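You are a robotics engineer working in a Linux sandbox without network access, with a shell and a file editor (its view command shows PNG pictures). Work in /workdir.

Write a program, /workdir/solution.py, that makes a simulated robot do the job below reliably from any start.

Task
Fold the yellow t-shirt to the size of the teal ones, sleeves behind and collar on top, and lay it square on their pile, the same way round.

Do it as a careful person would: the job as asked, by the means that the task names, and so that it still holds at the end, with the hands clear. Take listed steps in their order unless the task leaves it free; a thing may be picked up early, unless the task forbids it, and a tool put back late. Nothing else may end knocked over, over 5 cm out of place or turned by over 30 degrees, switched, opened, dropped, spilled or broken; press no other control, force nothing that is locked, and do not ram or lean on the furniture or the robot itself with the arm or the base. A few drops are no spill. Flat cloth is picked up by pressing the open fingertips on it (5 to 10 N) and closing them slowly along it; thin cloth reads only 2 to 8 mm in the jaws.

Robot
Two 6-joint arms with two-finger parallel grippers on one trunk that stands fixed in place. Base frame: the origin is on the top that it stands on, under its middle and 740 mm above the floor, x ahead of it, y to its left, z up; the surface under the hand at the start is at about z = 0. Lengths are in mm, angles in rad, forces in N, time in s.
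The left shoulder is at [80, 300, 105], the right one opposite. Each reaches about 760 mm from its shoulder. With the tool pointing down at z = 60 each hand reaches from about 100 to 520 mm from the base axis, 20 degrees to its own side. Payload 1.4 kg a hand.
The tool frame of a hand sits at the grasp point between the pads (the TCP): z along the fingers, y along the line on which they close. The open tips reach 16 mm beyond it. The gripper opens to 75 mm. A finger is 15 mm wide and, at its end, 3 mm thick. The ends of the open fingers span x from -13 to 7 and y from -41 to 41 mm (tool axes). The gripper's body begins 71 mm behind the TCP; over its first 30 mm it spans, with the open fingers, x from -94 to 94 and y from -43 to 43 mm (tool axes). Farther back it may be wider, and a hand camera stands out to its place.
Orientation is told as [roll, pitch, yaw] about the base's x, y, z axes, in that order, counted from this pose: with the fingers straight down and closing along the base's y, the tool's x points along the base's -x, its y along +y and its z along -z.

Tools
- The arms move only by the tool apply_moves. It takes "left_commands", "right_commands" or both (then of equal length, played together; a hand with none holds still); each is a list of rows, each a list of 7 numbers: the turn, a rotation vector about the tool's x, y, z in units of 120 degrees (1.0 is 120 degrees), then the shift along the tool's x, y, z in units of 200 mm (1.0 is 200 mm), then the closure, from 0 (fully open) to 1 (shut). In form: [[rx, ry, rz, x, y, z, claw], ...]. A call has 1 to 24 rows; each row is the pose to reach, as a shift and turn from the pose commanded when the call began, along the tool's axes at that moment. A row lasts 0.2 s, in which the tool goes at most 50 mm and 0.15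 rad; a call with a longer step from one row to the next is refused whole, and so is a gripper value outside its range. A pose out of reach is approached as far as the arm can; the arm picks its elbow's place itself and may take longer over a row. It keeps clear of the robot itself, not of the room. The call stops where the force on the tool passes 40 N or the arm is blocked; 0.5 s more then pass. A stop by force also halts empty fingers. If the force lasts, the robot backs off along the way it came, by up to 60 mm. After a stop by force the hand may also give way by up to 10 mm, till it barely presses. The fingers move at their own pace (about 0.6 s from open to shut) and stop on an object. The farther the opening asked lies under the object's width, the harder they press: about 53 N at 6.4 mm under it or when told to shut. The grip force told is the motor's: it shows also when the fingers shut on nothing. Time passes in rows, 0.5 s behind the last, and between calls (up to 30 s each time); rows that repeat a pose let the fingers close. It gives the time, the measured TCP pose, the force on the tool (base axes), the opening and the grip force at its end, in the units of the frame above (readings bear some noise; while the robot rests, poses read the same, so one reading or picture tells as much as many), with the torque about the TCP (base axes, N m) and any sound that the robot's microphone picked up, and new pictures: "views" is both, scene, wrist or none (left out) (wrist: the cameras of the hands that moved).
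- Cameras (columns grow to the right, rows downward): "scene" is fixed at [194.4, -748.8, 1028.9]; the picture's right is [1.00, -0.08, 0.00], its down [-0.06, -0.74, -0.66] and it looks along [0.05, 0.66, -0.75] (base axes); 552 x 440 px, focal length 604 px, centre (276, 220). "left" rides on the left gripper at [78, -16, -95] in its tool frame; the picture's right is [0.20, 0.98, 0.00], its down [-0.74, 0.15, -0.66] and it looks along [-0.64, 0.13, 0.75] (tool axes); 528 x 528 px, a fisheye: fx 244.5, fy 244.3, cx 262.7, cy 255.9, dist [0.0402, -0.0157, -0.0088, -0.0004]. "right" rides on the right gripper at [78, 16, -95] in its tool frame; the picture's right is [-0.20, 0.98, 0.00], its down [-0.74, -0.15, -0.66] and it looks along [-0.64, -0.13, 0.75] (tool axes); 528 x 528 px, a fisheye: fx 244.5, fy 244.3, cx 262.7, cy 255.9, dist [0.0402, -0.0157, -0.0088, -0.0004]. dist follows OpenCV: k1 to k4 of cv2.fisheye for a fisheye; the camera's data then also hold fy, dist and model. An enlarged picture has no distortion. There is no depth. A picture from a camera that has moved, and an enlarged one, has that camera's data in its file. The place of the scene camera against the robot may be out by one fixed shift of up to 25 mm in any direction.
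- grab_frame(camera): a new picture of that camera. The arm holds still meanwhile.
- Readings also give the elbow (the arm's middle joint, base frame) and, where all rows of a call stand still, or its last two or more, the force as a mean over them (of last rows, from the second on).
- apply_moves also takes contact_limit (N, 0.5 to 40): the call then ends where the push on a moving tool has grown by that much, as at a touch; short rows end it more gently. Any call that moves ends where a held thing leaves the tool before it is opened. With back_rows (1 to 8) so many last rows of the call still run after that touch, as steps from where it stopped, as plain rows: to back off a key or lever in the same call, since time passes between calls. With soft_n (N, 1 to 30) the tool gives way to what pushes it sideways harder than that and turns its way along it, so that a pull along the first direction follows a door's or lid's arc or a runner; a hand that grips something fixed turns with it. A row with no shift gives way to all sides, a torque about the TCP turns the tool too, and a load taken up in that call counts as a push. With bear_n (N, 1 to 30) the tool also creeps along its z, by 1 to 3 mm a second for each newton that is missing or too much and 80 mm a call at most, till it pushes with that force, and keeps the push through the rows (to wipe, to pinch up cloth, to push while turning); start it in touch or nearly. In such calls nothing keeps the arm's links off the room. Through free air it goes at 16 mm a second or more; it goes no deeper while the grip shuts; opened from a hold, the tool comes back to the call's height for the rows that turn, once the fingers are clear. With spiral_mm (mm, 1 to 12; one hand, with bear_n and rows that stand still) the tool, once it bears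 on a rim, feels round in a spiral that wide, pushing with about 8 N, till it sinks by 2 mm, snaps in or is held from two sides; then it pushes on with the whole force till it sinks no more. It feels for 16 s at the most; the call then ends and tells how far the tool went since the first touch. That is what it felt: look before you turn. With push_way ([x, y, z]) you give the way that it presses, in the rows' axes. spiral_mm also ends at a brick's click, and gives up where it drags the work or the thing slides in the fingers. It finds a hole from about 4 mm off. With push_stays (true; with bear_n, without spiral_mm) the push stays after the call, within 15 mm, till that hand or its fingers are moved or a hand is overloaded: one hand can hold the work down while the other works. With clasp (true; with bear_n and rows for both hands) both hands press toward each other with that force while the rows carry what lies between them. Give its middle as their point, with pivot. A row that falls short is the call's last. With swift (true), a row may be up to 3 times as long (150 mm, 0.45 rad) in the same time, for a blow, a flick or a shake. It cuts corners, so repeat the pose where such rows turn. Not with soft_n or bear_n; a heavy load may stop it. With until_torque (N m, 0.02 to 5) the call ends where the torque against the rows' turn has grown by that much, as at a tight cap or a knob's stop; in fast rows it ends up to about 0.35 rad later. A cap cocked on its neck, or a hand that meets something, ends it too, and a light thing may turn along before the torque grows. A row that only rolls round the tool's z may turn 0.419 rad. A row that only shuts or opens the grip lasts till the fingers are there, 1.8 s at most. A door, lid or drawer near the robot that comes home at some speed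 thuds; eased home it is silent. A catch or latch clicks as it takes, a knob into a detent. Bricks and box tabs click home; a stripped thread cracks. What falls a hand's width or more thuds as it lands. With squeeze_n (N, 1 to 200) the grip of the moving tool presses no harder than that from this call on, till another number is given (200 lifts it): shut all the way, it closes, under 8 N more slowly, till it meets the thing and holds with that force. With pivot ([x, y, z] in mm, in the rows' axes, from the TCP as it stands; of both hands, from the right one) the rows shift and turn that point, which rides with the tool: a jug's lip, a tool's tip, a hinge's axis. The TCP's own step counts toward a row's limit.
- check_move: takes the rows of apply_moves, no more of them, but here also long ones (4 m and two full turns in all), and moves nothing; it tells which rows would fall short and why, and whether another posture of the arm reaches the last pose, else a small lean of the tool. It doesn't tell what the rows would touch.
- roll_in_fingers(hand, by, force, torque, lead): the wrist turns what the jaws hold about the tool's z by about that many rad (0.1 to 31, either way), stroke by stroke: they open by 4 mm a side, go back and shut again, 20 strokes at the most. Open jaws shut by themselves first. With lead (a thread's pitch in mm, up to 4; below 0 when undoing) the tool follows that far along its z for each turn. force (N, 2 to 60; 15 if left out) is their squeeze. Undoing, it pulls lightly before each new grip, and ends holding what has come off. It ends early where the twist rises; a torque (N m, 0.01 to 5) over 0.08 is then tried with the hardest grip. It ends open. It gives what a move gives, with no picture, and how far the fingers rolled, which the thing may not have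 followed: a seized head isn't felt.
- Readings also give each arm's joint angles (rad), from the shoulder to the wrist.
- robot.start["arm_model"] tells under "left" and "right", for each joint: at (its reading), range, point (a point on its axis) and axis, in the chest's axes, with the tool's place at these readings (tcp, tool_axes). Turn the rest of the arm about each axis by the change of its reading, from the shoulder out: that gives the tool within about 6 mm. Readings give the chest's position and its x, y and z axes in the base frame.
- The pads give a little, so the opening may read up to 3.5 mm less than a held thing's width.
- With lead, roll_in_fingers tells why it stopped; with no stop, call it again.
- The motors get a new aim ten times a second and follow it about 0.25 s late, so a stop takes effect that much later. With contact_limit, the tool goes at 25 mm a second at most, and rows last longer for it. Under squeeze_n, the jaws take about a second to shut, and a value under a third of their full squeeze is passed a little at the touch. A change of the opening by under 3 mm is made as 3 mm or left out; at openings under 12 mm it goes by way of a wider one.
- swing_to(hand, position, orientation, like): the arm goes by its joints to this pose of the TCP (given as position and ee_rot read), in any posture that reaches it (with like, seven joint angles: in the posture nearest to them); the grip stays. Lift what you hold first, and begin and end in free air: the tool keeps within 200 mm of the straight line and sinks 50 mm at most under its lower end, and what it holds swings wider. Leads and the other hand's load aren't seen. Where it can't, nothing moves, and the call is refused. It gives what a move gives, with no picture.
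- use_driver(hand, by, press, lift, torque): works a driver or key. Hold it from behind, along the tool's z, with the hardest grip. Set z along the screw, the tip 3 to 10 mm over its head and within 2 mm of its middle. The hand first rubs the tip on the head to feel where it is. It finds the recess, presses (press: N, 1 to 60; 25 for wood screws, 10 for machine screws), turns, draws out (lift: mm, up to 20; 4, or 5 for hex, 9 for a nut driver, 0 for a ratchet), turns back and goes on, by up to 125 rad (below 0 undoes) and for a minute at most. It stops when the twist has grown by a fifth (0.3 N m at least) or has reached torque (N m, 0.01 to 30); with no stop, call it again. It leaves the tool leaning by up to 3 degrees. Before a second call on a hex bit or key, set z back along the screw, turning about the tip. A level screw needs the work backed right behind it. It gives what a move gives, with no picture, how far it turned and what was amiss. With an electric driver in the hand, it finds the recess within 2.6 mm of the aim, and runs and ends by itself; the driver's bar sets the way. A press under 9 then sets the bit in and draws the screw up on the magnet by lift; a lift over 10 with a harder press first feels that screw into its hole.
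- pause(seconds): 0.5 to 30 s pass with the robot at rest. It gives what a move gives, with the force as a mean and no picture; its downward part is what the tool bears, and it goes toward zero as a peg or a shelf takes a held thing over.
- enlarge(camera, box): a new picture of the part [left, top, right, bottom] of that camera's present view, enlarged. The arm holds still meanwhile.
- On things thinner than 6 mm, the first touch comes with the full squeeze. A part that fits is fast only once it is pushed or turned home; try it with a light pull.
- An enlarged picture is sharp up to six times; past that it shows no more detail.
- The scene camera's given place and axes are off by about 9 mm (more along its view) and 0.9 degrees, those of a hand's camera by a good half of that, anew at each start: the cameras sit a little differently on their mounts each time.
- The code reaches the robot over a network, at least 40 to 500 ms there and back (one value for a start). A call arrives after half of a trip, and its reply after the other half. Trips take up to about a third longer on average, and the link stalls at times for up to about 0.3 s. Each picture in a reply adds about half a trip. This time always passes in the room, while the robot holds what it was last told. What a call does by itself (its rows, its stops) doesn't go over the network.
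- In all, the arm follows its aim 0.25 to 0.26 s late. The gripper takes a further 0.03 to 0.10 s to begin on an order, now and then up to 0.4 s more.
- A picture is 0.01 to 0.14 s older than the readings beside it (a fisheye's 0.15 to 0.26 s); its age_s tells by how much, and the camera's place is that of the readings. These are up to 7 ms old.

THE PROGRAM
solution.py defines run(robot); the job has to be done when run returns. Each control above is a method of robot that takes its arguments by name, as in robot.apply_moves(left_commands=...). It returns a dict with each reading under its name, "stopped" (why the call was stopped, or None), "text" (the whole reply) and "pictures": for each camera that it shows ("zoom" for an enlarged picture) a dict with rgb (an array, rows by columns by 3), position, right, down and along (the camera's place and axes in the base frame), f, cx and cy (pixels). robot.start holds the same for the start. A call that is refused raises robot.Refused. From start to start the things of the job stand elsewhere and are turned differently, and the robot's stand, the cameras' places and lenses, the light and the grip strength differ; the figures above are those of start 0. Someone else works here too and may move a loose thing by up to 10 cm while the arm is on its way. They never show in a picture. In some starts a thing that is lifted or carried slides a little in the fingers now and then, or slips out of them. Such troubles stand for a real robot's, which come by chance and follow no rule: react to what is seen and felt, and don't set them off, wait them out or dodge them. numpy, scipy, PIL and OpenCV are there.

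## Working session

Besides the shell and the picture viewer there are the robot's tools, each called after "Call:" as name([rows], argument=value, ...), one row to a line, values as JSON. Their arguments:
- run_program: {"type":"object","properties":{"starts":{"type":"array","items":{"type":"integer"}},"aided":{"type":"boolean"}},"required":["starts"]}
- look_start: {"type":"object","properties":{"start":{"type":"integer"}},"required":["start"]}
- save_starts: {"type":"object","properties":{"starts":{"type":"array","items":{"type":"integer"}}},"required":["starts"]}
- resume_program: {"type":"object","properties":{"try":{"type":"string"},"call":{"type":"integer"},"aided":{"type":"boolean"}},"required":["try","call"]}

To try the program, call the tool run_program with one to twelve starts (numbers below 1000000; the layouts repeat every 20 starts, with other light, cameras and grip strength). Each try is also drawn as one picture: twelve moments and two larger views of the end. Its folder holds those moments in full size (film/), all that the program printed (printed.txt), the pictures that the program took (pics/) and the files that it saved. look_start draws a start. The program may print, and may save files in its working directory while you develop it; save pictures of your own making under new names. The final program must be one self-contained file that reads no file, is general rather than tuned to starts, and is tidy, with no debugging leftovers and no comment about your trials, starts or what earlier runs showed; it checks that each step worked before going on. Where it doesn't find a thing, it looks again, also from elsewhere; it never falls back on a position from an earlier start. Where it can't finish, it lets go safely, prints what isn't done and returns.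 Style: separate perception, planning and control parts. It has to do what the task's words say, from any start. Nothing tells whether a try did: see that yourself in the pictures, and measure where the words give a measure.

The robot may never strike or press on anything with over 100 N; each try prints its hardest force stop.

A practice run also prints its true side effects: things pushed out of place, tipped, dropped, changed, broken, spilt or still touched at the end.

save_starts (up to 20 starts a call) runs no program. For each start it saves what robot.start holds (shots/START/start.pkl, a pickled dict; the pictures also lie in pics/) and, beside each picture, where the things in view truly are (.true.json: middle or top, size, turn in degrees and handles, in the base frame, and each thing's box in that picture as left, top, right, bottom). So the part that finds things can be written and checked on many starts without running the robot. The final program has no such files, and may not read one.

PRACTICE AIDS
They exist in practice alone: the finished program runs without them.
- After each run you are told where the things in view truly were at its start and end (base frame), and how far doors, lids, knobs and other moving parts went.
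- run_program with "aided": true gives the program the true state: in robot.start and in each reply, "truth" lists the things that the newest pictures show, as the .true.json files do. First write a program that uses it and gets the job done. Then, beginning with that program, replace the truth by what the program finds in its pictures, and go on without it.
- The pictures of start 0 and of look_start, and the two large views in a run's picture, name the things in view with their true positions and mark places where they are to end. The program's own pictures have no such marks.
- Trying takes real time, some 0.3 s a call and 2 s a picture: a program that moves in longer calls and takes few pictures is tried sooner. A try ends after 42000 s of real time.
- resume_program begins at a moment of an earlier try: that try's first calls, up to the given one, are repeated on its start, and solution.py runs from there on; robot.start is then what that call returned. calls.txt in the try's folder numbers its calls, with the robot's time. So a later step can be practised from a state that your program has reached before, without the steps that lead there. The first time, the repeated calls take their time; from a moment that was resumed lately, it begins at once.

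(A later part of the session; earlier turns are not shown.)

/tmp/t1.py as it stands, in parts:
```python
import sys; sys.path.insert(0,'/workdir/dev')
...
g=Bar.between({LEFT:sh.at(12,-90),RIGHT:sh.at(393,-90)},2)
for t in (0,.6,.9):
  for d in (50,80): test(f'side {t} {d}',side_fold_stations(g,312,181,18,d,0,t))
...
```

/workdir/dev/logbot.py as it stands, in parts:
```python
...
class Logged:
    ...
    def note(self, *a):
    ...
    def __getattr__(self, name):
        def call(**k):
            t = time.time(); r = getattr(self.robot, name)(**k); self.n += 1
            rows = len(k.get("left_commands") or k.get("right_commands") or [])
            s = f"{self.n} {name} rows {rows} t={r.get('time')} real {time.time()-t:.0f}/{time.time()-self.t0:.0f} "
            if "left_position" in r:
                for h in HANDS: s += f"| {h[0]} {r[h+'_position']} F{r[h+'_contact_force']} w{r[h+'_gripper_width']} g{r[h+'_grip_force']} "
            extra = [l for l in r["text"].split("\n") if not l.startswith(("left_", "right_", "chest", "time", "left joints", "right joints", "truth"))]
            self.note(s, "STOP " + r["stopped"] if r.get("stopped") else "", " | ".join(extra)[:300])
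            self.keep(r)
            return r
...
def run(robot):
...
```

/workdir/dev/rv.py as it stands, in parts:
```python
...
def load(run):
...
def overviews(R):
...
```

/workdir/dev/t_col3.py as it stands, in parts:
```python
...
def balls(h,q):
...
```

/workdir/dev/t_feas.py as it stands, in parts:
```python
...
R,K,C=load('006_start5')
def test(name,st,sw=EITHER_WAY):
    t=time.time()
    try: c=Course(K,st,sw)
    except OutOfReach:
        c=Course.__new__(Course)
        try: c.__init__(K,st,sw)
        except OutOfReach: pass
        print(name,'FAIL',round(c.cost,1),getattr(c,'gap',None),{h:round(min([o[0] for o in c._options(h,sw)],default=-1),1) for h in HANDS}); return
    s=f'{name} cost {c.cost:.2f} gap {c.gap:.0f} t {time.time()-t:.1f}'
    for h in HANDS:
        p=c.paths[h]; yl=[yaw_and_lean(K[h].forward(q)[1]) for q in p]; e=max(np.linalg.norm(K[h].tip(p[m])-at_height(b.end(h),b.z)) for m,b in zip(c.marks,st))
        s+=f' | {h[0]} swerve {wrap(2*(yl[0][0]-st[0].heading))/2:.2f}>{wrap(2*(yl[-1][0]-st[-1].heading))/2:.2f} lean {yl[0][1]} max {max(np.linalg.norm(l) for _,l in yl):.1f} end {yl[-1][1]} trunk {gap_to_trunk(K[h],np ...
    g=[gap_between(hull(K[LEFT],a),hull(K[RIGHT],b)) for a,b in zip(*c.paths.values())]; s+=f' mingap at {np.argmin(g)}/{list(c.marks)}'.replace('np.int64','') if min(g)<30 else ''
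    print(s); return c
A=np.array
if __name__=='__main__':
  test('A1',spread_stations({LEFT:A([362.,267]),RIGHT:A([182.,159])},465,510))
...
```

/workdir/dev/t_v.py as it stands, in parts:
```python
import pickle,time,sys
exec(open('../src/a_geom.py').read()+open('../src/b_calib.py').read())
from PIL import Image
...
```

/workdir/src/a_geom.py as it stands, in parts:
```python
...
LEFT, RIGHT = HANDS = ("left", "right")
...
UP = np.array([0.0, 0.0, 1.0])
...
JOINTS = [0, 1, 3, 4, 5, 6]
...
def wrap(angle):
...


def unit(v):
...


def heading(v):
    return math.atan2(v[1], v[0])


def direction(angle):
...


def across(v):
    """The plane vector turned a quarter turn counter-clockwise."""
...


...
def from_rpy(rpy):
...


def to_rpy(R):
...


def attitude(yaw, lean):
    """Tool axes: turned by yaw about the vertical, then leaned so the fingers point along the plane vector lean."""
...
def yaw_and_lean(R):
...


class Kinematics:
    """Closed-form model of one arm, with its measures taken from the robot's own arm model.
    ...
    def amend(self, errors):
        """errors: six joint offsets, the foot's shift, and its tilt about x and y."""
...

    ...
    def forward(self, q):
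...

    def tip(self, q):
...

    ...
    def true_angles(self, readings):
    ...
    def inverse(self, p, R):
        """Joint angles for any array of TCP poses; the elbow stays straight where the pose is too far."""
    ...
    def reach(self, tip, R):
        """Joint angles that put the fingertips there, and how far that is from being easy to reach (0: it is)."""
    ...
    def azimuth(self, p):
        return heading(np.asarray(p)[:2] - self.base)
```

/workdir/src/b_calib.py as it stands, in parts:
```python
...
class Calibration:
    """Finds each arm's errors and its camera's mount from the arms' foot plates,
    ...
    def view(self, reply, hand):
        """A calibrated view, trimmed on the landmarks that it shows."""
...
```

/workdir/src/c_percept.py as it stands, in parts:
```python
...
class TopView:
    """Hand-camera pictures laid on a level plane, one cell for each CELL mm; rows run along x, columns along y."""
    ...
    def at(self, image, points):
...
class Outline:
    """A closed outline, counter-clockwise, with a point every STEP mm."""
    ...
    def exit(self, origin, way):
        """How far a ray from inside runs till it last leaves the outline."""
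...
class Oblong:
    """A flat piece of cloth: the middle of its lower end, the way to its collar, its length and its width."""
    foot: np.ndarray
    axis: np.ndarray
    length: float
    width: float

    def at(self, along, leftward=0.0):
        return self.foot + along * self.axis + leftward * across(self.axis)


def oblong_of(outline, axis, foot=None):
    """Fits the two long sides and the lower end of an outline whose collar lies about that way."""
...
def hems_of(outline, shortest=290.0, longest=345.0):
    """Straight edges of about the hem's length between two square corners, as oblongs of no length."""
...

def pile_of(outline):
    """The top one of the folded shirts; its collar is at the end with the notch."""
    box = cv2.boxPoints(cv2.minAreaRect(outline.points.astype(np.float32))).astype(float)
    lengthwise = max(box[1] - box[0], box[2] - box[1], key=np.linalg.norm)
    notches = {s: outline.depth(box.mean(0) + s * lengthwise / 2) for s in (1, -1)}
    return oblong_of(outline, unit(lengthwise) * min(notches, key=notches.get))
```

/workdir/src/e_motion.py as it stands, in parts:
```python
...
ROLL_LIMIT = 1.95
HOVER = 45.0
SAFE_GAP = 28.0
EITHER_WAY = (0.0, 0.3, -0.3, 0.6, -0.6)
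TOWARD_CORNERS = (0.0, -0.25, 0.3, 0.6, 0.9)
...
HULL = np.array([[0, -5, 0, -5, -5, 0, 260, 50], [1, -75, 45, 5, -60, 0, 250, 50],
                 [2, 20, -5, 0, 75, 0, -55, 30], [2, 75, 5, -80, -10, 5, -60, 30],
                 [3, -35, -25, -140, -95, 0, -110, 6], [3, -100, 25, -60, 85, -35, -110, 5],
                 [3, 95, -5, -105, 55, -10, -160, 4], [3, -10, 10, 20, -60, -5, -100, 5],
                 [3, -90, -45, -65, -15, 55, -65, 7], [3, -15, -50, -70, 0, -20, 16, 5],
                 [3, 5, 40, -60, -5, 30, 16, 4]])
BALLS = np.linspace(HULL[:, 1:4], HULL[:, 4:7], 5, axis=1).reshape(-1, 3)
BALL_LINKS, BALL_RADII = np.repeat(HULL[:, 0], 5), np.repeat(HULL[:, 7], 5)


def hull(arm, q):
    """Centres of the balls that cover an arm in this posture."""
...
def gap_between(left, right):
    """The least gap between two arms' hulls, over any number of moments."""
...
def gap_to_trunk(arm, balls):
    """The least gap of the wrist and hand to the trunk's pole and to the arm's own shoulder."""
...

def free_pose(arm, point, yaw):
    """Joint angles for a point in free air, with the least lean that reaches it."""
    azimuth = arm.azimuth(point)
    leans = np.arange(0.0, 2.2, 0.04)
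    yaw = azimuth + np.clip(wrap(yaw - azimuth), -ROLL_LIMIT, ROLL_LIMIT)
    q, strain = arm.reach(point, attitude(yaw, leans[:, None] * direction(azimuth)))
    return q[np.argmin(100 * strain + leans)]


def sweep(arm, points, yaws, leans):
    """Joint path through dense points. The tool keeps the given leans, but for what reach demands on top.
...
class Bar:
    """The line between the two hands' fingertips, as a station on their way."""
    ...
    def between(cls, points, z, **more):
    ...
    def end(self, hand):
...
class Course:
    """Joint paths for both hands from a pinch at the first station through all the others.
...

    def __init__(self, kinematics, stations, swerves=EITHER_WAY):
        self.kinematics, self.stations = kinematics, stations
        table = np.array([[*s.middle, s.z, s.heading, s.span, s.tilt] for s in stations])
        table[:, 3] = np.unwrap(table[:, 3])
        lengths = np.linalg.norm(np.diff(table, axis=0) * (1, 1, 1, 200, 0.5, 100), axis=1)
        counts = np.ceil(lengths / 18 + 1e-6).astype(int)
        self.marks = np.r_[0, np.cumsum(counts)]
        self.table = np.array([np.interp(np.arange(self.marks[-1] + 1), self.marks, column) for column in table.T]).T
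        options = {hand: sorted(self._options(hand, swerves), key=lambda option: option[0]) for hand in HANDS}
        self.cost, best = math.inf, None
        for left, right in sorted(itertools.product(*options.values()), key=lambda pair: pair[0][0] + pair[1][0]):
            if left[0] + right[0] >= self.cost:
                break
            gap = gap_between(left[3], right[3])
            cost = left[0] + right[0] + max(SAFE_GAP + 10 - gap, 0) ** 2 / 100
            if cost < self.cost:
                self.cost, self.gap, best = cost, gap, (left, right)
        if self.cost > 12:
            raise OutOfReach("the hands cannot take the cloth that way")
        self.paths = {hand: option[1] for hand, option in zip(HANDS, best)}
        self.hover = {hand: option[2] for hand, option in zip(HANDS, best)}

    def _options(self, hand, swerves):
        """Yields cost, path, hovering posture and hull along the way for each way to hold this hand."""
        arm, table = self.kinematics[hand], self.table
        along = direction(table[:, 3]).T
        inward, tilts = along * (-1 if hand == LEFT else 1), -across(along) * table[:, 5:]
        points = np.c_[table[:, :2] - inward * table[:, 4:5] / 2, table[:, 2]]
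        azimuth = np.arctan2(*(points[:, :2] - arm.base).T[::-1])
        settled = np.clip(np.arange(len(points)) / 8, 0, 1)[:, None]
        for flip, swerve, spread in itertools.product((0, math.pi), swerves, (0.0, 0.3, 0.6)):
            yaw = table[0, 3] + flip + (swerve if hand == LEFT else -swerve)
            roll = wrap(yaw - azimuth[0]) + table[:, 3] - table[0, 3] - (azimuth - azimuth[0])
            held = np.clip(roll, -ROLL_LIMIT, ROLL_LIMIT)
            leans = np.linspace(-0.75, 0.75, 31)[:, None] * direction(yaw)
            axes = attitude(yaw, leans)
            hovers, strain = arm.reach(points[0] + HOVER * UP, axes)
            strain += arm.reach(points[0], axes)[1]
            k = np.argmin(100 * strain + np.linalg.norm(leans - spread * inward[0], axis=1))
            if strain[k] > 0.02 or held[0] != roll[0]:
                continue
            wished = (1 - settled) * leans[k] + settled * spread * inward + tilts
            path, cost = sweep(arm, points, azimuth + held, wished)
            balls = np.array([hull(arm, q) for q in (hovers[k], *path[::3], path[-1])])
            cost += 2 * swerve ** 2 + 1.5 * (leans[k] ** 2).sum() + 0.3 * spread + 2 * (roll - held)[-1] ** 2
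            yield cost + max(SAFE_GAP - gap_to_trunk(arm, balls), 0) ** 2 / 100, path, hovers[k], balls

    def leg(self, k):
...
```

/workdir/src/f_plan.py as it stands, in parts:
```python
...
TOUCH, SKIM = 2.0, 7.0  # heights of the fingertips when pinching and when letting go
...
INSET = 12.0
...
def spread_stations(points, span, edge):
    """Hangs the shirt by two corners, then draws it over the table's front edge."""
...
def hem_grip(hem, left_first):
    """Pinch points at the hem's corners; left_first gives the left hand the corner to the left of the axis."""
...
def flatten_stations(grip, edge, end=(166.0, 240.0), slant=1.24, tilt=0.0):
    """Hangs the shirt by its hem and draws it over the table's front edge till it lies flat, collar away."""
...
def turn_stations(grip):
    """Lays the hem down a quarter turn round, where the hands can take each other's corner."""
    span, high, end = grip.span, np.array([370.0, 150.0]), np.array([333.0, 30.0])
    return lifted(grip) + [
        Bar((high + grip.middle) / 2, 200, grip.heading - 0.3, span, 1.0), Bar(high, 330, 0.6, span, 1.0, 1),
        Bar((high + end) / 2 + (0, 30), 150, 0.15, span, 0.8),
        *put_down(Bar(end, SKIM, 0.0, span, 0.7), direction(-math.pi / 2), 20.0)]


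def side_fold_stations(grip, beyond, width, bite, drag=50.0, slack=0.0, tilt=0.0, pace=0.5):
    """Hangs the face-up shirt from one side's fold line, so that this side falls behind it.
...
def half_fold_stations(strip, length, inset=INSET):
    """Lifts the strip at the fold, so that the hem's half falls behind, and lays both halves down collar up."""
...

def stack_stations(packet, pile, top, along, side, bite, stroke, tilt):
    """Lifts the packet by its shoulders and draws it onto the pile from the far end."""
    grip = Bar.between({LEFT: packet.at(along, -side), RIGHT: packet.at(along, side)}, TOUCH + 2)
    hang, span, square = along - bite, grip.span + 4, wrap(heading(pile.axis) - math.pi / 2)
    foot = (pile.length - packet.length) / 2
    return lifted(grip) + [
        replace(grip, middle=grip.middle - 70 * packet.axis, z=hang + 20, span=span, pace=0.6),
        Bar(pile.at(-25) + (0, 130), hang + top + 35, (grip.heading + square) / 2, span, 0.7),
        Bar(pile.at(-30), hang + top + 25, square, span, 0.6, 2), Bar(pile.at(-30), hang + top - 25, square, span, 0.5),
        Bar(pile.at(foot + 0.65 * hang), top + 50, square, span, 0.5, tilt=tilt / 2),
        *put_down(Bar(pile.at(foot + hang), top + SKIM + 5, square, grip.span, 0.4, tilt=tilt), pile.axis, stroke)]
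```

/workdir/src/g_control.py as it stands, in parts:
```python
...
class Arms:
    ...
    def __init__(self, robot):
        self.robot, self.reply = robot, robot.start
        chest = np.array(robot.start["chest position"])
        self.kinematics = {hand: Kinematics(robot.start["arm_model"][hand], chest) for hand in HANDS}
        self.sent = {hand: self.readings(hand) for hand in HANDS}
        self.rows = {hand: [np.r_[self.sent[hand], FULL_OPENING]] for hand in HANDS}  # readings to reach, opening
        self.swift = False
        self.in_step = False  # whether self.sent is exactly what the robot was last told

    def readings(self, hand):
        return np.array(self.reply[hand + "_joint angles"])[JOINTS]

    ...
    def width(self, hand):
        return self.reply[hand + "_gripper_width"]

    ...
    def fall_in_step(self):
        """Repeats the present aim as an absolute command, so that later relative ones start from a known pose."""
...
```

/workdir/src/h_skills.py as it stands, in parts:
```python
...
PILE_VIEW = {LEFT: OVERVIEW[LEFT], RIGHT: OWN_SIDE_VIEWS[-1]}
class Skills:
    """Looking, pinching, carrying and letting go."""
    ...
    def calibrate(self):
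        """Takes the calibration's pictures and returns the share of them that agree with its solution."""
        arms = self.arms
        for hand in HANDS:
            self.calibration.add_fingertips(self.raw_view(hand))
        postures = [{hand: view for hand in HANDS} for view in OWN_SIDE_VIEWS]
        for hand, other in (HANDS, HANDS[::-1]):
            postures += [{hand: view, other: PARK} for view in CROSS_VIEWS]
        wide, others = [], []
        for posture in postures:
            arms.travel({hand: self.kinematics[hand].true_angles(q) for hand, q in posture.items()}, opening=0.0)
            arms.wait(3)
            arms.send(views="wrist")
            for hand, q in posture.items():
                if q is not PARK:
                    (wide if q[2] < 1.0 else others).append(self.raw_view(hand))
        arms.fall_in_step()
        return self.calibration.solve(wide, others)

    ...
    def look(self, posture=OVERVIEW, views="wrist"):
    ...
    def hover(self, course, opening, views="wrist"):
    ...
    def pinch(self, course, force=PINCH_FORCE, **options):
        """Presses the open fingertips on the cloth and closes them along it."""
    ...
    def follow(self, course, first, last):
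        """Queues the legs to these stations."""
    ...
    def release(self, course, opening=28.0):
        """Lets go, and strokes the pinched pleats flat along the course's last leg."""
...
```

```bash
cd /workdir; python3 - <<'E'
p='src/e_motion.py'; s=open(p).read()
old=s[s.index("        azimuth = np.arctan2(*(points[:, :2] - arm.base).T[::-1])\n        settled"):s.index("            balls = np.array([hull(arm, q) for q in (hovers")]
new='''        settled = np.clip(np.arange(len(points)) / 8, 0, 1)[:, None]
        for flip, swerve, spread in itertools.product((0, math.pi), swerves, (0.0, 0.3, 0.6)):
            yaw = table[0, 3] + flip + (swerve if hand == LEFT else -swerve)
            leans = np.linspace(-0.75, 0.75, 31)[:, None] * direction(yaw)
            axes = attitude(yaw, leans)
            hovers, strain = arm.reach(points[0] + HOVER * UP, axes)
            strain += arm.reach(points[0], axes)[1]
            k = np.argmin(100 * strain + np.linalg.norm(leans - spread * inward[0], axis=1))
            if strain[k] > 0.02:
                continue
            wished = (1 - settled) * leans[k] + settled * spread * inward + tilts
            azimuth = arm.azimuth(points[:, :2] - 0.5 * WRIST_LENGTH * wished)
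            roll = wrap(yaw - azimuth[0]) + table[:, 3] - table[0, 3] - (azimuth - azimuth[0])
            limit = ROLL_LIMIT + (1 - settled[:, 0]) * max(abs(roll[0]) - ROLL_LIMIT, 0)
            held = np.clip(roll, -limit, limit)
            path, cost = sweep(arm, points, azimuth + held, wished)
'''
s=s.replace(old,new).replace("HOVER = 45.0\n","HOVER = 45.0\nWRIST_LENGTH = 170.0\n")
open(p,'w').write(s)
p='src/a_geom.py'; s=open(p).read()
s=s.replace("return heading(np.asarray(p)[:2] - self.base)","return heading((np.asarray(p)[..., :2] - self.base).T)").replace("return math.atan2(v[1], v[0])","return np.arctan2(v[1], v[0])")
open(p,'w').write(s)
p='src/g_control.py'; s=open(p).read()
s=s.replace("azimuth = np.arctan2(*(points[:, :2] - arm.base).T[::-1])","azimuth = arm.azimuth(points)")
open(p,'w').write(s)
E
sed -i 's/for t in (0,.6,.9):/for t in (0,.45):/' /tmp/t1.py; python3 /tmp/t1.py | head -9; python3 - <<'E'
import sys; sys.path.insert(0,'/workdir/dev')
from t_feas import *
print(K[RIGHT].limits, K[RIGHT].hand, K[RIGHT].neck, K[RIGHT].upper,K[RIGHT].fore,K[RIGHT].fore_bend)
for yaw in (2.81,2.6,3.0,3.2):
  for l in (.3,.45,.6,.75):
    print(yaw,l,*K[RIGHT].reach(A([480,37,47.]),attitude(yaw,-l*direction(yaw))))
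E
```

```text
X cost 1.78 gap 63 t 0.2 | l swerve -0.00>-0.00 lean [0. 0.] max 1.2 end [0. 0.] trunk 65 err 0 | r swerve -0.90>-0.90 lean [0.13 0.07] max 1.4 end [-0.  0.] trunk 38 err 0
X cost 2.67 gap 31 t 0.2 | l swerve -0.00>-0.00 lean [-0.07 -0.34] max 1.2 end [ 0.18 -0.7 ] trunk 80 err 0 | r swerve -0.90>-0.90 lean [0.13 0.07] max 1.4 end [ 0.38 -0.13] trunk 38 err 0
turn cost 0.76 gap 36 t 0.2 | l swerve -0.00>-0.00 lean [-0.06 -0.29] max 0.8 end [ 0.1  -0.27] trunk 300 err 0 | r swerve -0.30>-0.30 lean [0.14 0.26] max 0.7 end [0.3 0. ] trunk 37 err 0
side 0 50 cost 0.45 gap 88 t 0.2 | l swerve 0.30>0.38 lean [-0.  0.] max 0.7 end [0. 0.] trunk 27 err 0 | r swerve 0.00>0.00 lean [ 0.33 -0.11] max 0.7 end [ 0. -0.] trunk 72 err 0
side 0 80 cost 0.45 gap 88 t 0.2 | l swerve 0.30>0.38 lean [-0.  0.] max 0.7 end [0. 0.] trunk 27 err 0 | r swerve 0.00>0.00 lean [ 0.33 -0.11] max 0.7 end [ 0. -0.] trunk 51 err 0
side 0.45 50 cost 0.51 gap 47 t 0.2 | l swerve 0.30>0.49 lean [-0.  0.] max 0.7 end [ 0.43 -0.15] trunk 27 err 0 | r swerve 0.00>0.00 lean [ 0.33 -0.11] max 0.7 end [ 0.43 -0.15] trunk 27 err 0
side 0.45 80 cost 0.52 gap 47 t 0.2 | l swerve 0.30>0.49 lean [-0.  0.] max 0.7 end [ 0.43 -0.15] trunk 27 err 0 | r swerve 0.00>0.00 lean [ 0.33 -0.11] max 0.7 end [ 0.43 -0.15] trunk 27 err 0
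half cost 4.93 gap 21 t 0.1 | l swerve 0.00>0.00 lean [ 0.47 -0.16] max 0.6 end [ 0.42 -0.42] trunk 30 err 0 | r swerve 0.60>0.60 lean [0.64 0.19] max 0.9 end [0.21 0.69] trunk 160 err 0 mingap at 0/[(0), (2), (14), (27), (41), (48), (50)]
stack (289, -194) 77 0 cost 1.18 gap 41 t 0.2 | l swerve 0.30>0.30 lean [ 0.27 -0.14] max 0.9 end [-0.07 -0.29] trunk 77 err 0 | r swerve -0.00>-0.00 lean [-0.42  0.42] max 0.8 end [0.13 0.58] trunk 27 err 0
[[-2.58  3.02]
 [-1.54  2.06]
 [ 0.03  3.05]
 [-1.54  1.54]
 [ 0.03  3.11]
 [-2.06  2.06]] [ 44.03   0.   166.29] 74.03186000000002 264.08083989566524 252.2539593346356 -0.24003795974036635
2.81 0.3 [ 0.85  1.02  0.68  1.34  1.83 -1.98] 0.0075270948649182046
2.81 0.45 [ 0.89  0.93  0.91  1.16  1.97 -1.95] 0.0
2.81 0.6 [ 0.93  0.88  1.07  1.    2.12 -1.93] 0.0
2.81 0.75 [ 0.97  0.87  1.19  0.86  2.27 -1.93] 0.0
2.6 0.3 [ 0.86  1.25  0.24  1.62  1.85 -1.75] 0.4436545985968104
2.6 0.45 [ 0.9   1.27  0.24  1.58  2.   -1.71] 0.4091848846689486
2.6 0.6 [ 0.95  1.16  0.53  1.4   2.15 -1.67] 0.0
2.6 0.75 [ 0.98  1.14  0.66  1.3   2.3  -1.64] 0.0
3.0 0.3 [ 0.83  0.88  0.94  1.17  1.8  -2.19] 0.2192832723673832
3.0 0.45 [ 0.87  0.79  1.16  0.95  1.93 -2.17] 0.20242760935200144
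3.0 0.6 [ 0.91  0.74  1.34  0.76  2.06 -2.17] 0.19953544414013002
3.0 0.75 [ 0.95  0.71  1.48  0.56  2.2  -2.18] 0.2146193243680239
3.2 0.3 [ 0.8   0.78  1.11  1.04  1.75 -2.41] 0.446216471171903
3.2 0.45 [ 0.84  0.68  1.35  0.79  1.86 -2.41] 0.43769776398986293
3.2 0.6 [ 0.87  0.62  1.54  0.56  1.98 -2.41] 0.4443603077536973
3.2 0.75 [ 0.9   0.6   1.7   0.31  2.09 -2.44] 0.46990955118958233
```

```bash
cd /workdir; cat > dev/e5.py <<'E'

VARIANTS = {  # side: drag, slack, tilt;  final: depth, opening, force, tilt, stroke
    0: ((50, 0, 0), (27, 44, 8, 0, 35)), 2: ((50, 0, 0.45), (27, 44, 8, 0.6, 35)), 5: ((20, 0, 0.45), (12, 44, 8, 0.6, 35)),
    6: ((80, 0, 0), (12, 44, 8, 0, 35)), 7: ((50, 12, 0.45), (35, 60, 10, 0.6, 45)), 8: ((50, -12, 0.45), (8, 36, 8, 0.6, 25)),
    9: ((80, 0, 0.45), (20, 60, 10, 0.6, 45)), 10: ((50, 0, 0.3), (20, 30, 10, 0.6, 25)), 11: ((20, 12, 0), (15, 50, 12, 0.4, 35)),
    1: ((50, 0, 0.45), (27, 44, 12, 0.4, 35)), 3: ((35, 0, 0.2), (0, 44, 8, 0.6, 25)), 4: ((65, 6, 0.2), (20, 44, 8, 0.3, 35))}


def experiment(bot, n):
    (drag, slack, tilt), (depth, last_opening, last_force, last_tilt, last_stroke) = VARIANTS[n]
    S = Skills(bot); A = S.arms; K = S.kinematics
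    def state(label):
        aims = A.aims()
        bot.note("   #", label, *[f"{h[0]} tip {A.tip(h).round(1)} err {(A.tip(h) - K[h].tip(aims[h])).round(1)} w {A.width(h)}" for h in HANDS])
    def send(label, **k):
        why = A.send(**k); state(label)
        if why: bot.note("   # STOPPED", why); A.fall_in_step()
    def step(label, stations, shots, swerves=EITHER_WAY, opening=36.0, force=8.0):
        course = Course(K, stations, swerves)
        bot.note("   # step", label, f"cost {course.cost:.1f} gap {course.gap:.0f}", *[f"{h[0]} {stations[0].end(h).round()} {yaw_and_lean(K[h].forward(course.paths[h][0])[1])}" for h in HANDS])
        S.hover(course, opening); state("hover")
        S.pinch(course, force); state("pinched")
        first = 1
        for last in (*shots, len(stations) - 2):
            S.follow(course, first, last); send(f"{label} station {last}", views="both"); first = last + 1
        S.release(course)
    def observe(**k):
        views = list(S.look(views="both").values())
        top = TopView(views, **k); bot.note("   # overview", bot.n, "area", round(top.shirt().area), "print", len(top.printed()))
        return top
    def hem_of(outline, near):
        hems = hems_of(outline); bot.note("   # hems", hems)
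        return min(hems or hems_of(outline, 260, 360), key=lambda hem: np.linalg.norm(hem.foot - near))
    bot.note("   # agree", S.calibrate(), S.calibration.table_edge)
    pickle.dump((S.calibration.errors, S.calibration.table_edge), open("calibration.pkl", "wb"))
    edge = S.calibration.table_edge[0]
    corners = observe(strict=True).shirt().corners()
    a, b = max(itertools.combinations(corners, 2), key=lambda p: np.linalg.norm(p[0][0] - p[1][0]))
    a, b = sorted((a, b), key=lambda c: -c[0][1])
    step("spread", spread_stations({LEFT: a[0] + 16 * a[1], RIGHT: b[0] + 16 * b[1]}, 465, edge), ())
    top = observe(); hem = hem_of(top.shirt(), (450, 170)); swapped = False
    if n in (1, 3, 4):
        step("turn", turn_stations(hem_grip(hem, False)), (3,), TOWARD_CORNERS)
        hem = hem_of(observe().shirt(), (333, 20)); swapped = True
    step("flatten", flatten_stations(hem_grip(hem, swapped), edge, tilt=0.25 if n % 2 else 0.0), (4,), TOWARD_CORNERS)
    outline = observe().shirt(); shirt = oblong_of(outline, direction(-0.33)); bot.note("   #", shirt)
    width = 181.0
    top_at = 100 + outline.exit(shirt.at(100, -width / 2), shirt.axis) - 13
    top_at = min(top_at, (edge - 15 - shirt.at(0, -width / 2)[0]) / shirt.axis[0])
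    grip = Bar.between({LEFT: shirt.at(INSET, -width / 2), RIGHT: shirt.at(top_at, -width / 2)}, TOUCH)
    step("side", side_fold_stations(grip, 312, width, 18, drag, slack, tilt), (5, 6))
    strip = oblong_of(observe(z=3.0).shirt(), -direction(1.24)); bot.note("   #", strip)
    step("half", half_fold_stations(strip, 218), (3,))
    outline = observe(z=6.0).shirt(); packet = oblong_of(outline, direction(-2.36)); bot.note("   #", packet)
    pile = pile_of(TopView([S.look(PILE_VIEW)[RIGHT]], z=48.0).pile()); bot.note("   # pile", pile)
    side = packet.width / 2 - 15
    along = 60 + np.mean([outline.exit(packet.at(60, s * side), packet.axis) for s in (1, -1)]) - depth
    bite = min(last_opening / 2, (last_opening / 2 + depth) / 2) 
    bite = last_opening / 2
    step("stack", stack_stations(packet, pile, 51, along, side, bite, last_stroke, last_tilt), (2, 4), opening=last_opening, force=last_force)
    S.look(PILE_VIEW, "both")
    bot.pause(seconds=1.0)
E
sed -i '/bite = min(last_opening/d' dev/e5.py
cat > dev/fake.py <<'E'
# dry run: checks row limits, reach and the paths' clearance without the simulator
import sys,pickle,os,math,json,numpy as np
sys.path.insert(0,'/workdir'); import solution as S
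from scipy.spatial.transform import Rotation as Rot
class Fake:
    class Refused(Exception): pass
    def __init__(s,n):
        s.start=pickle.load(open(f'/workdir/shots/{n}/start.pkl','rb'))
        s.r=dict(s.start); s.t=0; s.n=n
        s.P={h:(np.array(s.r[h+'_position']),S.from_rpy(s.r[h+'_ee_rot'])) for h in S.HANDS}
        s.K={h:S.Kinematics(s.start['arm_model'][h],np.array([0,0,105.])) for h in s.P}; s.claw={h:0 for h in s.P}
        s.T={h:S.Kinematics(s.start['arm_model'][h],np.array([0,0,105.])) for h in s.P}
        for k in s.T.values(): k.amend(S.Calibration.USUAL[:11])
    def rep(s):
        for h,(p,R) in s.P.items():
            s.r[h+'_position']=p.round(1).tolist(); s.r[h+'_ee_rot']=S.to_rpy(R).round(3).tolist()
            s.r[h+'_joint angles']=np.insert(s.K[h].inverse(p,R),2,0).tolist(); s.r[h+'_gripper_width']=max(3,75*(1-s.claw[h]))
        s.r['time']=round(s.t,1); s.r['text']=s.text; s.r['stopped']=None; s.r['truth']=None; s.r['pictures']={}; s.text=''
        return dict(s.r)
    text=''
    def swing_to(s,hand,position,orientation,**k):
        s.P[hand]=(np.array(position),S.from_rpy(orientation)); s.t+=1; return s.rep()
    def apply_moves(s,left_commands=None,right_commands=None,swift=False,**k):
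        C={'left':left_commands,'right':right_commands}; n=len(left_commands or right_commands); P0=dict(s.P); assert n<=24
        dm=1e9; zm=1e9; st=0; zb=1e9; pole=1e9; pile=1e9; json.dumps(C)
        for i in range(n):
            B={}
            for h,c in C.items():
                r=np.array(c[i]); p=P0[h][0]+P0[h][1]@r[3:6]*200; R=P0[h][1]@Rot.from_rotvec(r[:3]*2*math.pi/3).as_matrix()
                f=3 if swift else 1
                assert np.linalg.norm(p-s.P[h][0])<=50*f and Rot.from_matrix(R.T@s.P[h][1]).magnitude()<=.15*f,(h,i,np.linalg.norm(p-s.P[h][0]),Rot.from_matrix(R.T@s.P[h][1]).magnitude())
                s.P[h]=(p,R); s.claw[h]=r[6]
                q=s.K[h].inverse(p,R); lim=s.K[h].limits; st=max(st,(lim[:,0]-q).max(),(q-lim[:,1]).max())
                q=s.T[h].true_angles(q); zm=min(zm,s.T[h].tip(q)[2]); B[h]=b=S.hull(s.T[h],q); pole=min(pole,S.gap_to_trunk(s.T[h],b))
                on=(b[:,1]<-60)&(b[:,1]>-310)&(b[:,0]>170)&(b[:,0]<470); pile=min([pile,*(b[on,2]-S.BALL_RADII[on]-51)])
            dm=min(dm,S.gap_between(*B.values()))
        s.text=f'@@ gap {dm:.0f} pole {pole:.0f} tipz {zm:.0f} pile {min(pile,999):.0f} limit {st:.2f}'
        s.t+=0.2*n+0.8; return s.rep()
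    def __getattr__(s,n): return lambda **k: s.rep()
if __name__=='__main__':
    n=int(sys.argv[1]); os.makedirs(f'/tmp/fake_start{n}',exist_ok=True); os.chdir(f'/tmp/fake_start{n}')
    exec(open('/workdir/dev/'+sys.argv[2]).read())
    F=Fake(n); S.run(F)
    import re
    for l in open('log.txt'):
        print(re.sub(r'real \S+ |F\[.*?\] w\S+ g\S+|apply_moves','',l.rstrip())[:200])
E
cat > dev/f5.py <<'E'
S.Calibration.add_fingertips=lambda *a:None
def solve(s,*a): s.table_edge=np.array([510.,0]); return 1
S.Calibration.solve=solve
S.Skills.raw_view=lambda *a:None
S.Skills.views=lambda s:{h:None for h in S.HANDS}
A=np.array
def poly(foot,ax,pts):
    o=S.Oblong(A(foot,float),S.direction(ax),0,0); P=A([o.at(a,b) for a,b in pts]); P=np.vstack([np.linspace(a,b,int(np.linalg.norm(b-a)/1.5),endpoint=False) for a,b in zip(P,np.roll(P,-1,0))]); return S.Outline(P)
half=[(0,161),(275,161),(250,200),(300,225),(382,137),(425,54),(413,20)]
shirt=half+[(a,-b) for a,b in half[::-1]]
rect=lambda l,w:[(0,w/2),(l-15,w/2),(l,54),(l-12,20),(l-12,-20),(l,-54),(l-15,-w/2),(0,-w/2)]
seq=[poly((170,152),.54,[(0,0),(60,50),(160,50),(232,0),(160,-60),(60,-60)]),poly((450,170),math.pi-.2,shirt)]
if n in (1,3,4): seq.append(poly((333,15),math.pi/2,shirt))
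seq+=[poly((138,250),-.33,shirt),poly((405,386),1.24-math.pi,rect(425,181)),poly((428,218),-2.36,rect(218,181))]
class TV:
    def __init__(s,v,z=0,strict=False):
        if z<40: s.o=seq.pop(0)
    shirt=lambda s:s.o
    printed=lambda s:[]
    pile=lambda s:poly((420,-180),math.pi+.1,rect(214,173))
S.TopView=TV
E
python3 dev/build.py solution.py a_geom.py b_calib.py c_percept.py e_motion.py f_plan.py g_control.py h_skills.py dev/logbot.py dev/e5.py; python3 dev/fake.py 1 f5.py | grep -v '# \(hover\|pinched\|.* station\)' | sed 's/| l .*| r [^@]*//'
```

```text
sim 49 calls, real 3
1  rows 7 t=2.2 @@ gap 394 pole 117 tipz 117 pile 63 limit 0.00
2  rows 7 t=4.4 @@ gap 339 pole 166 tipz 240 pile 170 limit 0.00
3  rows 17 t=8.6 @@ gap 266 pole 102 tipz 157 pile 320 limit 0.00
4  rows 8 t=11.0 @@ gap 184 pole 108 tipz 140 pile 105 limit 0.00
5  rows 11 t=14.0 @@ gap 174 pole 68 tipz 187 pile 121 limit 0.00
6  rows 6 t=16.0 @@ gap 183 pole 124 tipz 278 pile 206 limit 0.00
7  rows 13 t=19.4 @@ gap 266 pole 102 tipz 158 pile 93 limit 0.00
8  rows 8 t=21.8 @@ gap 185 pole 108 tipz 141 pile 77 limit 0.00
9  rows 11 t=24.8 @@ gap 174 pole 68 tipz 188 pile 304 limit 0.00
10  rows 6 t=26.8 @@ gap 183 pole 124 tipz 278 pile 360 limit 0.00
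11 swing_to rows 0 t=27.8 
12 swing_to rows 0 t=28.8 
   # agree 1 [510.   0.]
13  rows 9 t=31.4 @@ gap 138 pole 145 tipz 343 pile 429 limit 0.00
   # overview 13 area 18253 print 0
   # step spread cost 0.9 gap 43 l [355. 261.] (np.float64(1.138681080065391), array([ 0., -0.])) r [185. 160.] (np.float64(0.5386810800653911), array([0.17, 0.1 ]))
14  rows 10 t=34.2 @@ gap 43 pole 80 tipz 47 pile 310 limit 0.00
15  rows 12 t=37.4 @@ gap 45 pole 88 tipz -26 pile 228 limit 0.00
16  rows 21 t=42.4 @@ gap 45 pole 71 tipz 2 pile 235 limit 0.00
17  rows 20 t=47.2 @@ gap 151 pole 60 tipz 12 pile 92 limit 0.00
18  rows 18 t=51.6 @@ gap 139 pole 41 tipz 12 pile 354 limit 0.00
   # overview 18 area 137775 print 0
   # hems [Oblong(foot=array([449.45, 169.7 ]), axis=array([-0.98,  0.2 ]), length=0.0, width=np.float64(319.8417525325641))]
   # step turn cost 0.7 gap 37 l [467. 317.] (np.float64(1.3695379700117774), array([-0.07, -0.34])) r [408.  27.] (np.float64(1.0695379700117775), array([0.1 , 0.18]))
19  rows 11 t=54.6 @@ gap 152 pole 155 tipz 47 pile 92 limit 0.00
20  rows 12 t=57.8 @@ gap 160 pole 286 tipz -26 pile 28 limit 0.00
21  rows 14 t=61.4 @@ gap 160 pole 83 tipz 2 pile 47 limit 0.00
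22  rows 13 t=64.8 @@ gap 35 pole 75 tipz 7 pile 232 limit 0.00
23  rows 17 t=69.0 @@ gap 48 pole 66 tipz 7 pile 232 limit 0.00
   # overview 23 area 137775 print 0
   # hems [Oblong(foot=array([332.6 ,  15.47]), axis=array([0., 1.]), length=0.0, width=np.float64(319.8417525325633))]
   # step flatten cost 9.0 gap 48 l [185.  28.] (np.float64(0.2987416432168806), array([ 0., -0.])) r [481.  27.] (np.float64(0.24874164321687983), array([0.4 , 0.11]))
24  rows 22 t=74.2 @@ gap 32 pole 57 tipz 47 pile 117 limit 0.00
25  rows 13 t=77.6 @@ gap 39 pole 56 tipz -35 pile 118 limit 0.00
26  rows 13 t=81.0 @@ gap 54 pole 57 tipz 2 pile 112 limit 0.00
27  rows 13 t=84.4 @@ gap 183 pole 126 tipz 281 pile 219 limit 0.00
28  rows 22 t=89.6 @@ gap 98 pole 37 tipz 7 pile 89 limit 0.00
29  rows 21 t=94.6 @@ gap 52 pole 26 tipz 7 pile 398 limit 0.00
   # overview 29 area 137775 print 0
   # Oblong(foot=array([138., 250.]), axis=array([ 0.95, -0.32]), length=np.float64(424.0063071549883), width=np.float64(321.9975792998602))
   # step side cost 0.4 gap 47 l [120. 160.] (np.float64(-0.030002194294048035), array([-0.,  0.])) r [481.  37.] (np.float64(2.8115904592957457), array([ 0.24, -0.08]))
30  rows 17 t=98.8 @@ gap 54 pole 63 tipz 47 pile 102 limit 0.00
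31  rows 13 t=102.2 @@ gap 104 pole 63 tipz -38 pile 100 limit 0.00
32  rows 14 t=105.8 @@ gap 107 pole 27 tipz 2 pile 109 limit 0.00
33  rows 13 t=109.2 @@ gap 191 pole 71 tipz 293 pile 283 limit 0.00
34  rows 13 t=112.6 @@ gap 190 pole 85 tipz 163 pile 200 limit 0.00
35  rows 11 t=115.6 @@ gap 80 pole 61 tipz 10 pile 139 limit 0.00
36  rows 24 t=121.2 @@ gap 46 pole 22 tipz 10 pile 375 limit 0.00
   # overview 36 area 75482 print 0
   # Oblong(foot=array([405., 386.]), axis=array([-0.32, -0.95]), length=np.float64(424.224551204935), width=np.float64(180.99688002595542))
   # step half cost 4.7 gap 22 l [264. 216.] (np.float64(-0.33079262020678635), array([ 0.47, -0.16])) r [412. 165.] (np.float64(0.2692073797932145), array([0.64, 0.19]))
37  rows 24 t=126.8 @@ gap 18 pole 33 tipz 48 pile 135 limit 0.00
38  rows 14 t=130.4 @@ gap 21 pole 11 tipz -47 pile 137 limit 0.00
39  rows 22 t=135.6 @@ gap 22 pole 24 tipz -18 pile 143 limit 0.00
40  rows 15 t=139.4 @@ gap 42 pole 44 tipz 12 pile 96 limit 0.00
41  rows 19 t=144.0 @@ gap 46 pole 130 tipz 12 pile 91 limit 0.00
   # overview 41 area 38015 print 0
   # Oblong(foot=array([428., 218.]), axis=array([-0.71, -0.7 ]), length=np.float64(217.36095414513963), width=np.float64(180.9851642498555))
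42  rows 6 t=146.0 @@ gap 221 pole 194 tipz 475 pile 397 limit 0.00
   # pile Oblong(foot=array([ 420., -180.]), axis=array([-1. , -0.1]), length=np.float64(213.32323662594484), width=np.float64(172.9768998384843))
   # step stack cost 0.7 gap 37 l [246. 143.] (np.float64(-0.7891857445488355), array([ 0.21, -0.21])) r [352.  36.] (np.float64(-1.0891857445488364), array([-0.14,  0.27]))
43  rows 13 t=149.4 @@ gap 35 pole 69 tipz 49 pile 36 limit 0.00
44  rows 13 t=152.8 @@ gap 37 pole 51 tipz -41 pile -39 limit 0.00
45  rows 10 t=155.6 @@ gap 37 pole 62 tipz -15 pile -21 limit 0.00
46  rows 14 t=159.2 @@ gap 48 pole 131 tipz 189 pile 155 limit 0.00
47  rows 15 t=163.0 @@ gap 40 pole 71 tipz 63 pile -3 limit 0.00
48  rows 22 t=168.2 @@ gap 39 pole 42 tipz 63 pile -3 limit 0.00
49 pause rows 0 t=168.2 
```

```bash
cd /workdir; python3 - <<'E'
p='src/e_motion.py'; s=open(p).read()
s=s.replace('''def free_pose(arm, point, yaw):''','''def gap_to_pile(pile, balls):
    """The least gap of the wrist and hand, fingers aside, to the pile."""
    offsets = balls[..., BALL_BODY, :2] - pile.at(pile.length / 2)
    beside = np.abs(offsets @ np.c_[pile.axis, across(pile.axis)]) - (pile.length / 2 + 10, pile.width / 2 + 10)
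    outside = np.maximum(np.concatenate([beside, balls[..., BALL_BODY, 2:] - pile.top], -1), 0)
    return (np.linalg.norm(outside, axis=-1) - BALL_RADII[BALL_BODY]).min()


def free_pose(arm, point, yaw):''')
s=s.replace('''BALL_LINKS, BALL_RADII = np.repeat(HULL[:, 0], 5), np.repeat(HULL[:, 7], 5)
''','''BALL_LINKS, BALL_RADII = np.repeat(HULL[:, 0], 5), np.repeat(HULL[:, 7], 5)
BALL_BODY = (BALL_LINKS == 2) | (BALL_LINKS == 3) & (BALLS[:, 2] < -50)
''')
s=s.replace('''    def __init__(self, kinematics, stations, swerves=EITHER_WAY):
        self.kinematics, self.stations = kinematics, stations
''','''    def __init__(self, kinematics, stations, pile, swerves=EITHER_WAY):
        self.kinematics, self.stations, self.pile = kinematics, stations, pile
''')
s=s.replace('''            yield cost + max(SAFE_GAP - gap_to_trunk(arm, balls), 0) ** 2 / 100, path, hovers[k], balls
''','''            for gap in gap_to_trunk(arm, balls), gap_to_pile(self.pile, balls):
                cost += max(SAFE_GAP - gap, 0) ** 2 / 100
            yield cost, path, hovers[k], balls
''')
open(p,'w').write(s)
p='src/c_percept.py'; s=open(p).read()
s=s.replace("""    width: float

    def at(""","""    width: float
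    top: float = 0.0

    def at(""")
s=s.replace("def pile_of(outline):","def pile_of(outline, top):").replace("    return oblong_of(outline, unit(lengthwise) * min(notches, key=notches.get))","    return replace(oblong_of(outline, unit(lengthwise) * min(notches, key=notches.get)), top=top)")
open(p,'w').write(s)
p='src/f_plan.py'; s=open(p).read()
s=s.replace("def stack_stations(packet, pile, top, along,","def stack_stations(packet, pile, along,").replace("    foot = (pile.length - packet.length) / 2\n","    foot, top = (pile.length - packet.length) / 2, pile.top\n")
s=s.replace("np.array([333.0, 30.0])","np.array([332.0, 35.0])").replace("150, 0.15, span, 0.8)","150, 0.0, span, 0.8)").replace("Bar(end, SKIM, 0.0, span, 0.7), direction(-math.pi / 2), 20.0)","Bar(end, SKIM, -0.3, span, 0.7), direction(-0.3 - math.pi / 2), 20.0)")
open(p,'w').write(s)
p='dev/t_feas.py'; s=open(p).read()
s=s.replace("Course(K,st,sw)","Course(K,st,pile,sw)").replace("c.__init__(K,st,sw)","c.__init__(K,st,pile,sw)").replace("def test(name,st,sw=EITHER_WAY):","PILE=Oblong(np.array([440.,-173]),np.array([-1.,0]),214,173,51)\ndef test(name,st,sw=EITHER_WAY,pile=PILE):")
s=s.replace("err {e:.0f}'","pile {gap_to_pile(pile,np.array([hull(K[h],q) for q in p])):.0f} err {e:.0f}'")
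open(p,'w').write(s)
p='dev/e5.py'; s=open(p).read()
s=s.replace("Course(K, stations, swerves)","Course(K, stations, pile, swerves)").replace("z=48.0).pile());","z=48.0).pile(), 51.0);").replace("packet, pile, 51, along","packet, pile, along")
s=s.replace("    corners = observe(strict=True)","    pile = pile_of(TopView([S.look(PILE_VIEW)[RIGHT]], z=48.0).pile(), 51.0); bot.note(\"   # pile\", pile)\n    corners = observe(strict=True)")
open(p,'w').write(s)
E
cat > /tmp/t1.py <<'E'
import sys; sys.path.insert(0,'/workdir/dev')
from t_feas import *
for a in (.05,.3):
  hem=Oblong(A([440.,170]),direction(math.pi-a),0,322)
  test('turn',turn_stations(hem_grip(hem,False)),TOWARD_CORNERS)
for a in (-.2,-.3,-.4):
  hem=Oblong(A([328.,23]),direction(a+math.pi/2),0,322); test('X2',flatten_stations(hem_grip(hem,True),510),TOWARD_CORNERS)
pk=Oblong(A([428.,218]),direction(-3*math.pi/4),218,181)
for c,a in (((289,-194),77),((289,-173),108),((346,-173),77),((346,-194),108),((289,-194),108)):
  ax=direction(math.radians(a+90)); pile=Oblong(A(c)-107*ax,ax,214,173,51)
  for t in (0,.6): test(f'stack {c} {a} {t}',stack_stations(pk,pile,180,76,22,35,t),pile=pile)
E
python3 /tmp/t1.py
python3 - <<'E'
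import sys; sys.path.insert(0,'/workdir/dev')
from rv import *
import json
for s in (0,2,5,8,9,10,1,3,4,13,15,17):
    R,K,C=load(f'006_start{s}'); o=overviews(R)
    T=TopView([C.view(R[o[1]],h) for h in HANDS]); hs=hems_of(T.shirt())
    ks=[k for k,r in R.items() if 'right' in r['pictures'] and np.abs(np.array(r['right_joint angles'])[JOINTS]-[-0.08, -0.08, 0.71, 1.44, 1.12, 1.94]).max()<.15]
    p=pile_of(TopView([C.view(R[ks[0]],RIGHT)],z=48.).pile(),51)
    t=[th for th in json.load(open(f'/workdir/shots/{s}/pics/000_scene.true.json'))['things'] if 'teal' in th['name']][-1]
    print(s,[(h.foot.round(),round(heading(h.axis),2),round(h.width)) for h in hs],p.at(p.length/2),round(math.degrees(heading(-p.axis))+90,1),round(p.length),round(p.width),t['centre'],t.get('yaw',t.get('turn')))
E
```

```text
turn cost 9.88 gap 14 t 0.4 | l swerve 0.60>0.60 lean [ 0.26 -0.43] max 0.8 end [ 0.03 -0.31] trunk 252 pile 71 err 0 | r swerve -0.90>-0.26 lean [0.28 0.2 ] max 0.7 end [ 0.57 -0.18] trunk 67 pile 37 err 0 mingap at 47/[(0), (2), (13), (24), (37), (47), (49)]
turn FAIL 12.6 8.593614608208739 {'left': np.float64(0.2), 'right': np.float64(0.0)}
X2 cost 3.74 gap 58 t 0.3 | l swerve 0.30>0.53 lean [ 0. -0.] max 1.2 end [-0. -0.] trunk 61 pile 95 err 0 | r swerve 0.25>1.46 lean [0.37 0.03] max 1.2 end [0.1  0.28] trunk 45 pile 36 err 0
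X2 cost 2.72 gap 72 t 0.3 | l swerve 0.30>0.53 lean [-0.  0.] max 1.2 end [0. 0.] trunk 61 pile 107 err 0 | r swerve -0.90>-0.90 lean [-0.24  0.61] max 1.4 end [-0.  0.] trunk 38 pile 26 err 0
X2 cost 2.22 gap 73 t 0.3 | l swerve 0.30>0.53 lean [-0. -0.] max 1.2 end [0. 0.] trunk 61 pile 112 err 0 | r swerve -0.90>-0.90 lean [-0.09  0.34] max 1.4 end [-0.  0.] trunk 38 pile 39 err 0
stack (289, -194) 77 0 cost 1.18 gap 41 t 0.2 | l swerve 0.30>0.30 lean [ 0.27 -0.14] max 0.9 end [-0.07 -0.29] trunk 77 pile 78 err 0 | r swerve -0.00>-0.00 lean [-0.42  0.42] max 0.8 end [0.13 0.58] trunk 27 pile 35 err 0
stack (289, -194) 77 0.6 cost 1.73 gap 32 t 0.2 | l swerve -0.00>-0.00 lean [ 0.42 -0.42] max 1.0 end [ 0.45 -0.72] trunk 53 pile 50 err 0 | r swerve 0.30>0.30 lean [-0.22  0.12] max 0.7 end [0.24 0.24] trunk 24 pile 73 err 0
stack (289, -173) 108 0 cost 1.08 gap 35 t 0.2 | l swerve 0.30>0.30 lean [ 0.27 -0.14] max 0.7 end [ 0.09 -0.29] trunk 67 pile 78 err 0 | r swerve 0.00>0.00 lean [-0.21  0.21] max 0.6 end [-0.09  0.29] trunk 79 pile 22 err 0
stack (289, -173) 108 0.6 cost 1.99 gap 33 t 0.2 | l swerve -0.00>-0.00 lean [ 0.42 -0.42] max 0.8 end [ 0.76 -0.39] trunk 22 pile 50 err 0 | r swerve 0.00>0.00 lean [-0.21  0.21] max 0.7 end [0.48 0.47] trunk 34 pile 22 err 0
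stack (346, -173) 77 0 cost 1.17 gap 42 t 0.3 | l swerve -0.00>-0.00 lean [ 0.42 -0.42] max 1.0 end [-0.13 -0.58] trunk 53 pile 73 err 0 | r swerve -0.30>-0.30 lean [-0.14  0.27] max 0.6 end [0.07 0.29] trunk 55 pile 38 err 0
stack (346, -173) 77 0.6 cost 1.29 gap 34 t 0.3 | l swerve -0.00>-0.00 lean [ 0.42 -0.42] max 1.0 end [ 0.45 -0.72] trunk 53 pile 50 err 0 | r swerve 0.30>0.30 lean [-0.22  0.12] max 0.7 end [0.65 0.16] trunk 27 pile 50 err 0
stack (346, -194) 108 0 cost 1.16 gap 42 t 0.2 | l swerve -0.00>-0.00 lean [ 0.42 -0.42] max 0.8 end [ 0.19 -0.57] trunk 53 pile 73 err 0 | r swerve -0.30>-0.30 lean [-0.14  0.27] max 0.6 end [-0.09  0.29] trunk 135 pile 37 err 0
stack (346, -194) 108 0.6 cost 1.30 gap 34 t 0.3 | l swerve -0.00>-0.00 lean [ 0.42 -0.42] max 0.8 end [ 0.76 -0.39] trunk 53 pile 50 err 0 | r swerve -0.30>-0.30 lean [-0.14  0.27] max 0.7 end [0.48 0.47] trunk 57 pile 37 err 0
stack (289, -194) 108 0 cost 0.77 gap 35 t 0.2 | l swerve 0.30>0.30 lean [ 0.27 -0.14] max 0.7 end [ 0.09 -0.29] trunk 77 pile 78 err 0 | r swerve 0.00>0.00 lean [-0.21  0.21] max 0.6 end [-0.09  0.29] trunk 85 pile 40 err 0
stack (289, -194) 108 0.6 cost 1.53 gap 39 t 0.2 | l swerve 0.60>0.60 lean [ 0.49 -0.09] max 0.8 end [ 0.76 -0.39] trunk 40 pile 69 err 0 | r swerve 0.00>0.00 lean [-0.21  0.21] max 0.7 end [0.48 0.47] trunk 33 pile 40 err 0
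0 [(array([448., 119.]), np.float64(2.82), 317)] [ 308.09 -190.51] 91.5 211 169 [298.0, -195.0, 19.0] 89.0
2 [(array([431., 186.]), np.float64(2.94), 311)] [ 333.75 -184.1 ] 87.3 213 170 [326.0, -184.0, 19.0] 85.0
5 [(array([464., 152.]), np.float64(2.93), 322)] [ 333.16 -179.98] 103.5 214 171 [324.0, -192.0, 19.0] 101.0
8 [(array([429., 195.]), np.float64(3.0), 313)] [ 311.66 -187.57] 86.4 212 170 [303.0, -187.0, 19.0] 84.0
9 [(array([432., 133.]), np.float64(2.83), 312)] [ 319.51 -181.27] 83.2 209 168 [309.0, -177.0, 19.0] 80.0
10 [(array([453.,  99.]), np.float64(2.77), 317)] [ 301.08 -189.19] 76.7 212 171 [291.0, -188.0, 19.0] 74.0
1 [(array([427., 148.]), np.float64(2.98), 303)] [ 344.38 -174.22] 95.3 212 169 [334.0, -181.0, 19.0] 93.0
3 [(array([448., 187.]), np.float64(3.06), 314)] [ 308.1  -176.36] 92.4 212 170 [298.0, -181.0, 19.0] 90.0
4 [(array([496., 125.]), np.float64(2.92), 304)] [ 332.85 -177.91] 83.2 215 172 [325.0, -174.0, 19.0] 81.0
13 [(array([424., 133.]), np.float64(3.12), 313)] [ 288.9 -182.9] 85.8 211 170 [279.0, -182.0, 19.0] 83.0
15 [(array([462., 178.]), np.float64(3.06), 308)] [ 305.48 -191.46] 86.0 211 169 [296.0, -191.0, 19.0] 83.0
17 [(array([440., 133.]), np.float64(2.99), 309)] [ 332.1  -176.65] 91.4 211 168 [323.0, -181.0, 19.0] 89.0
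```

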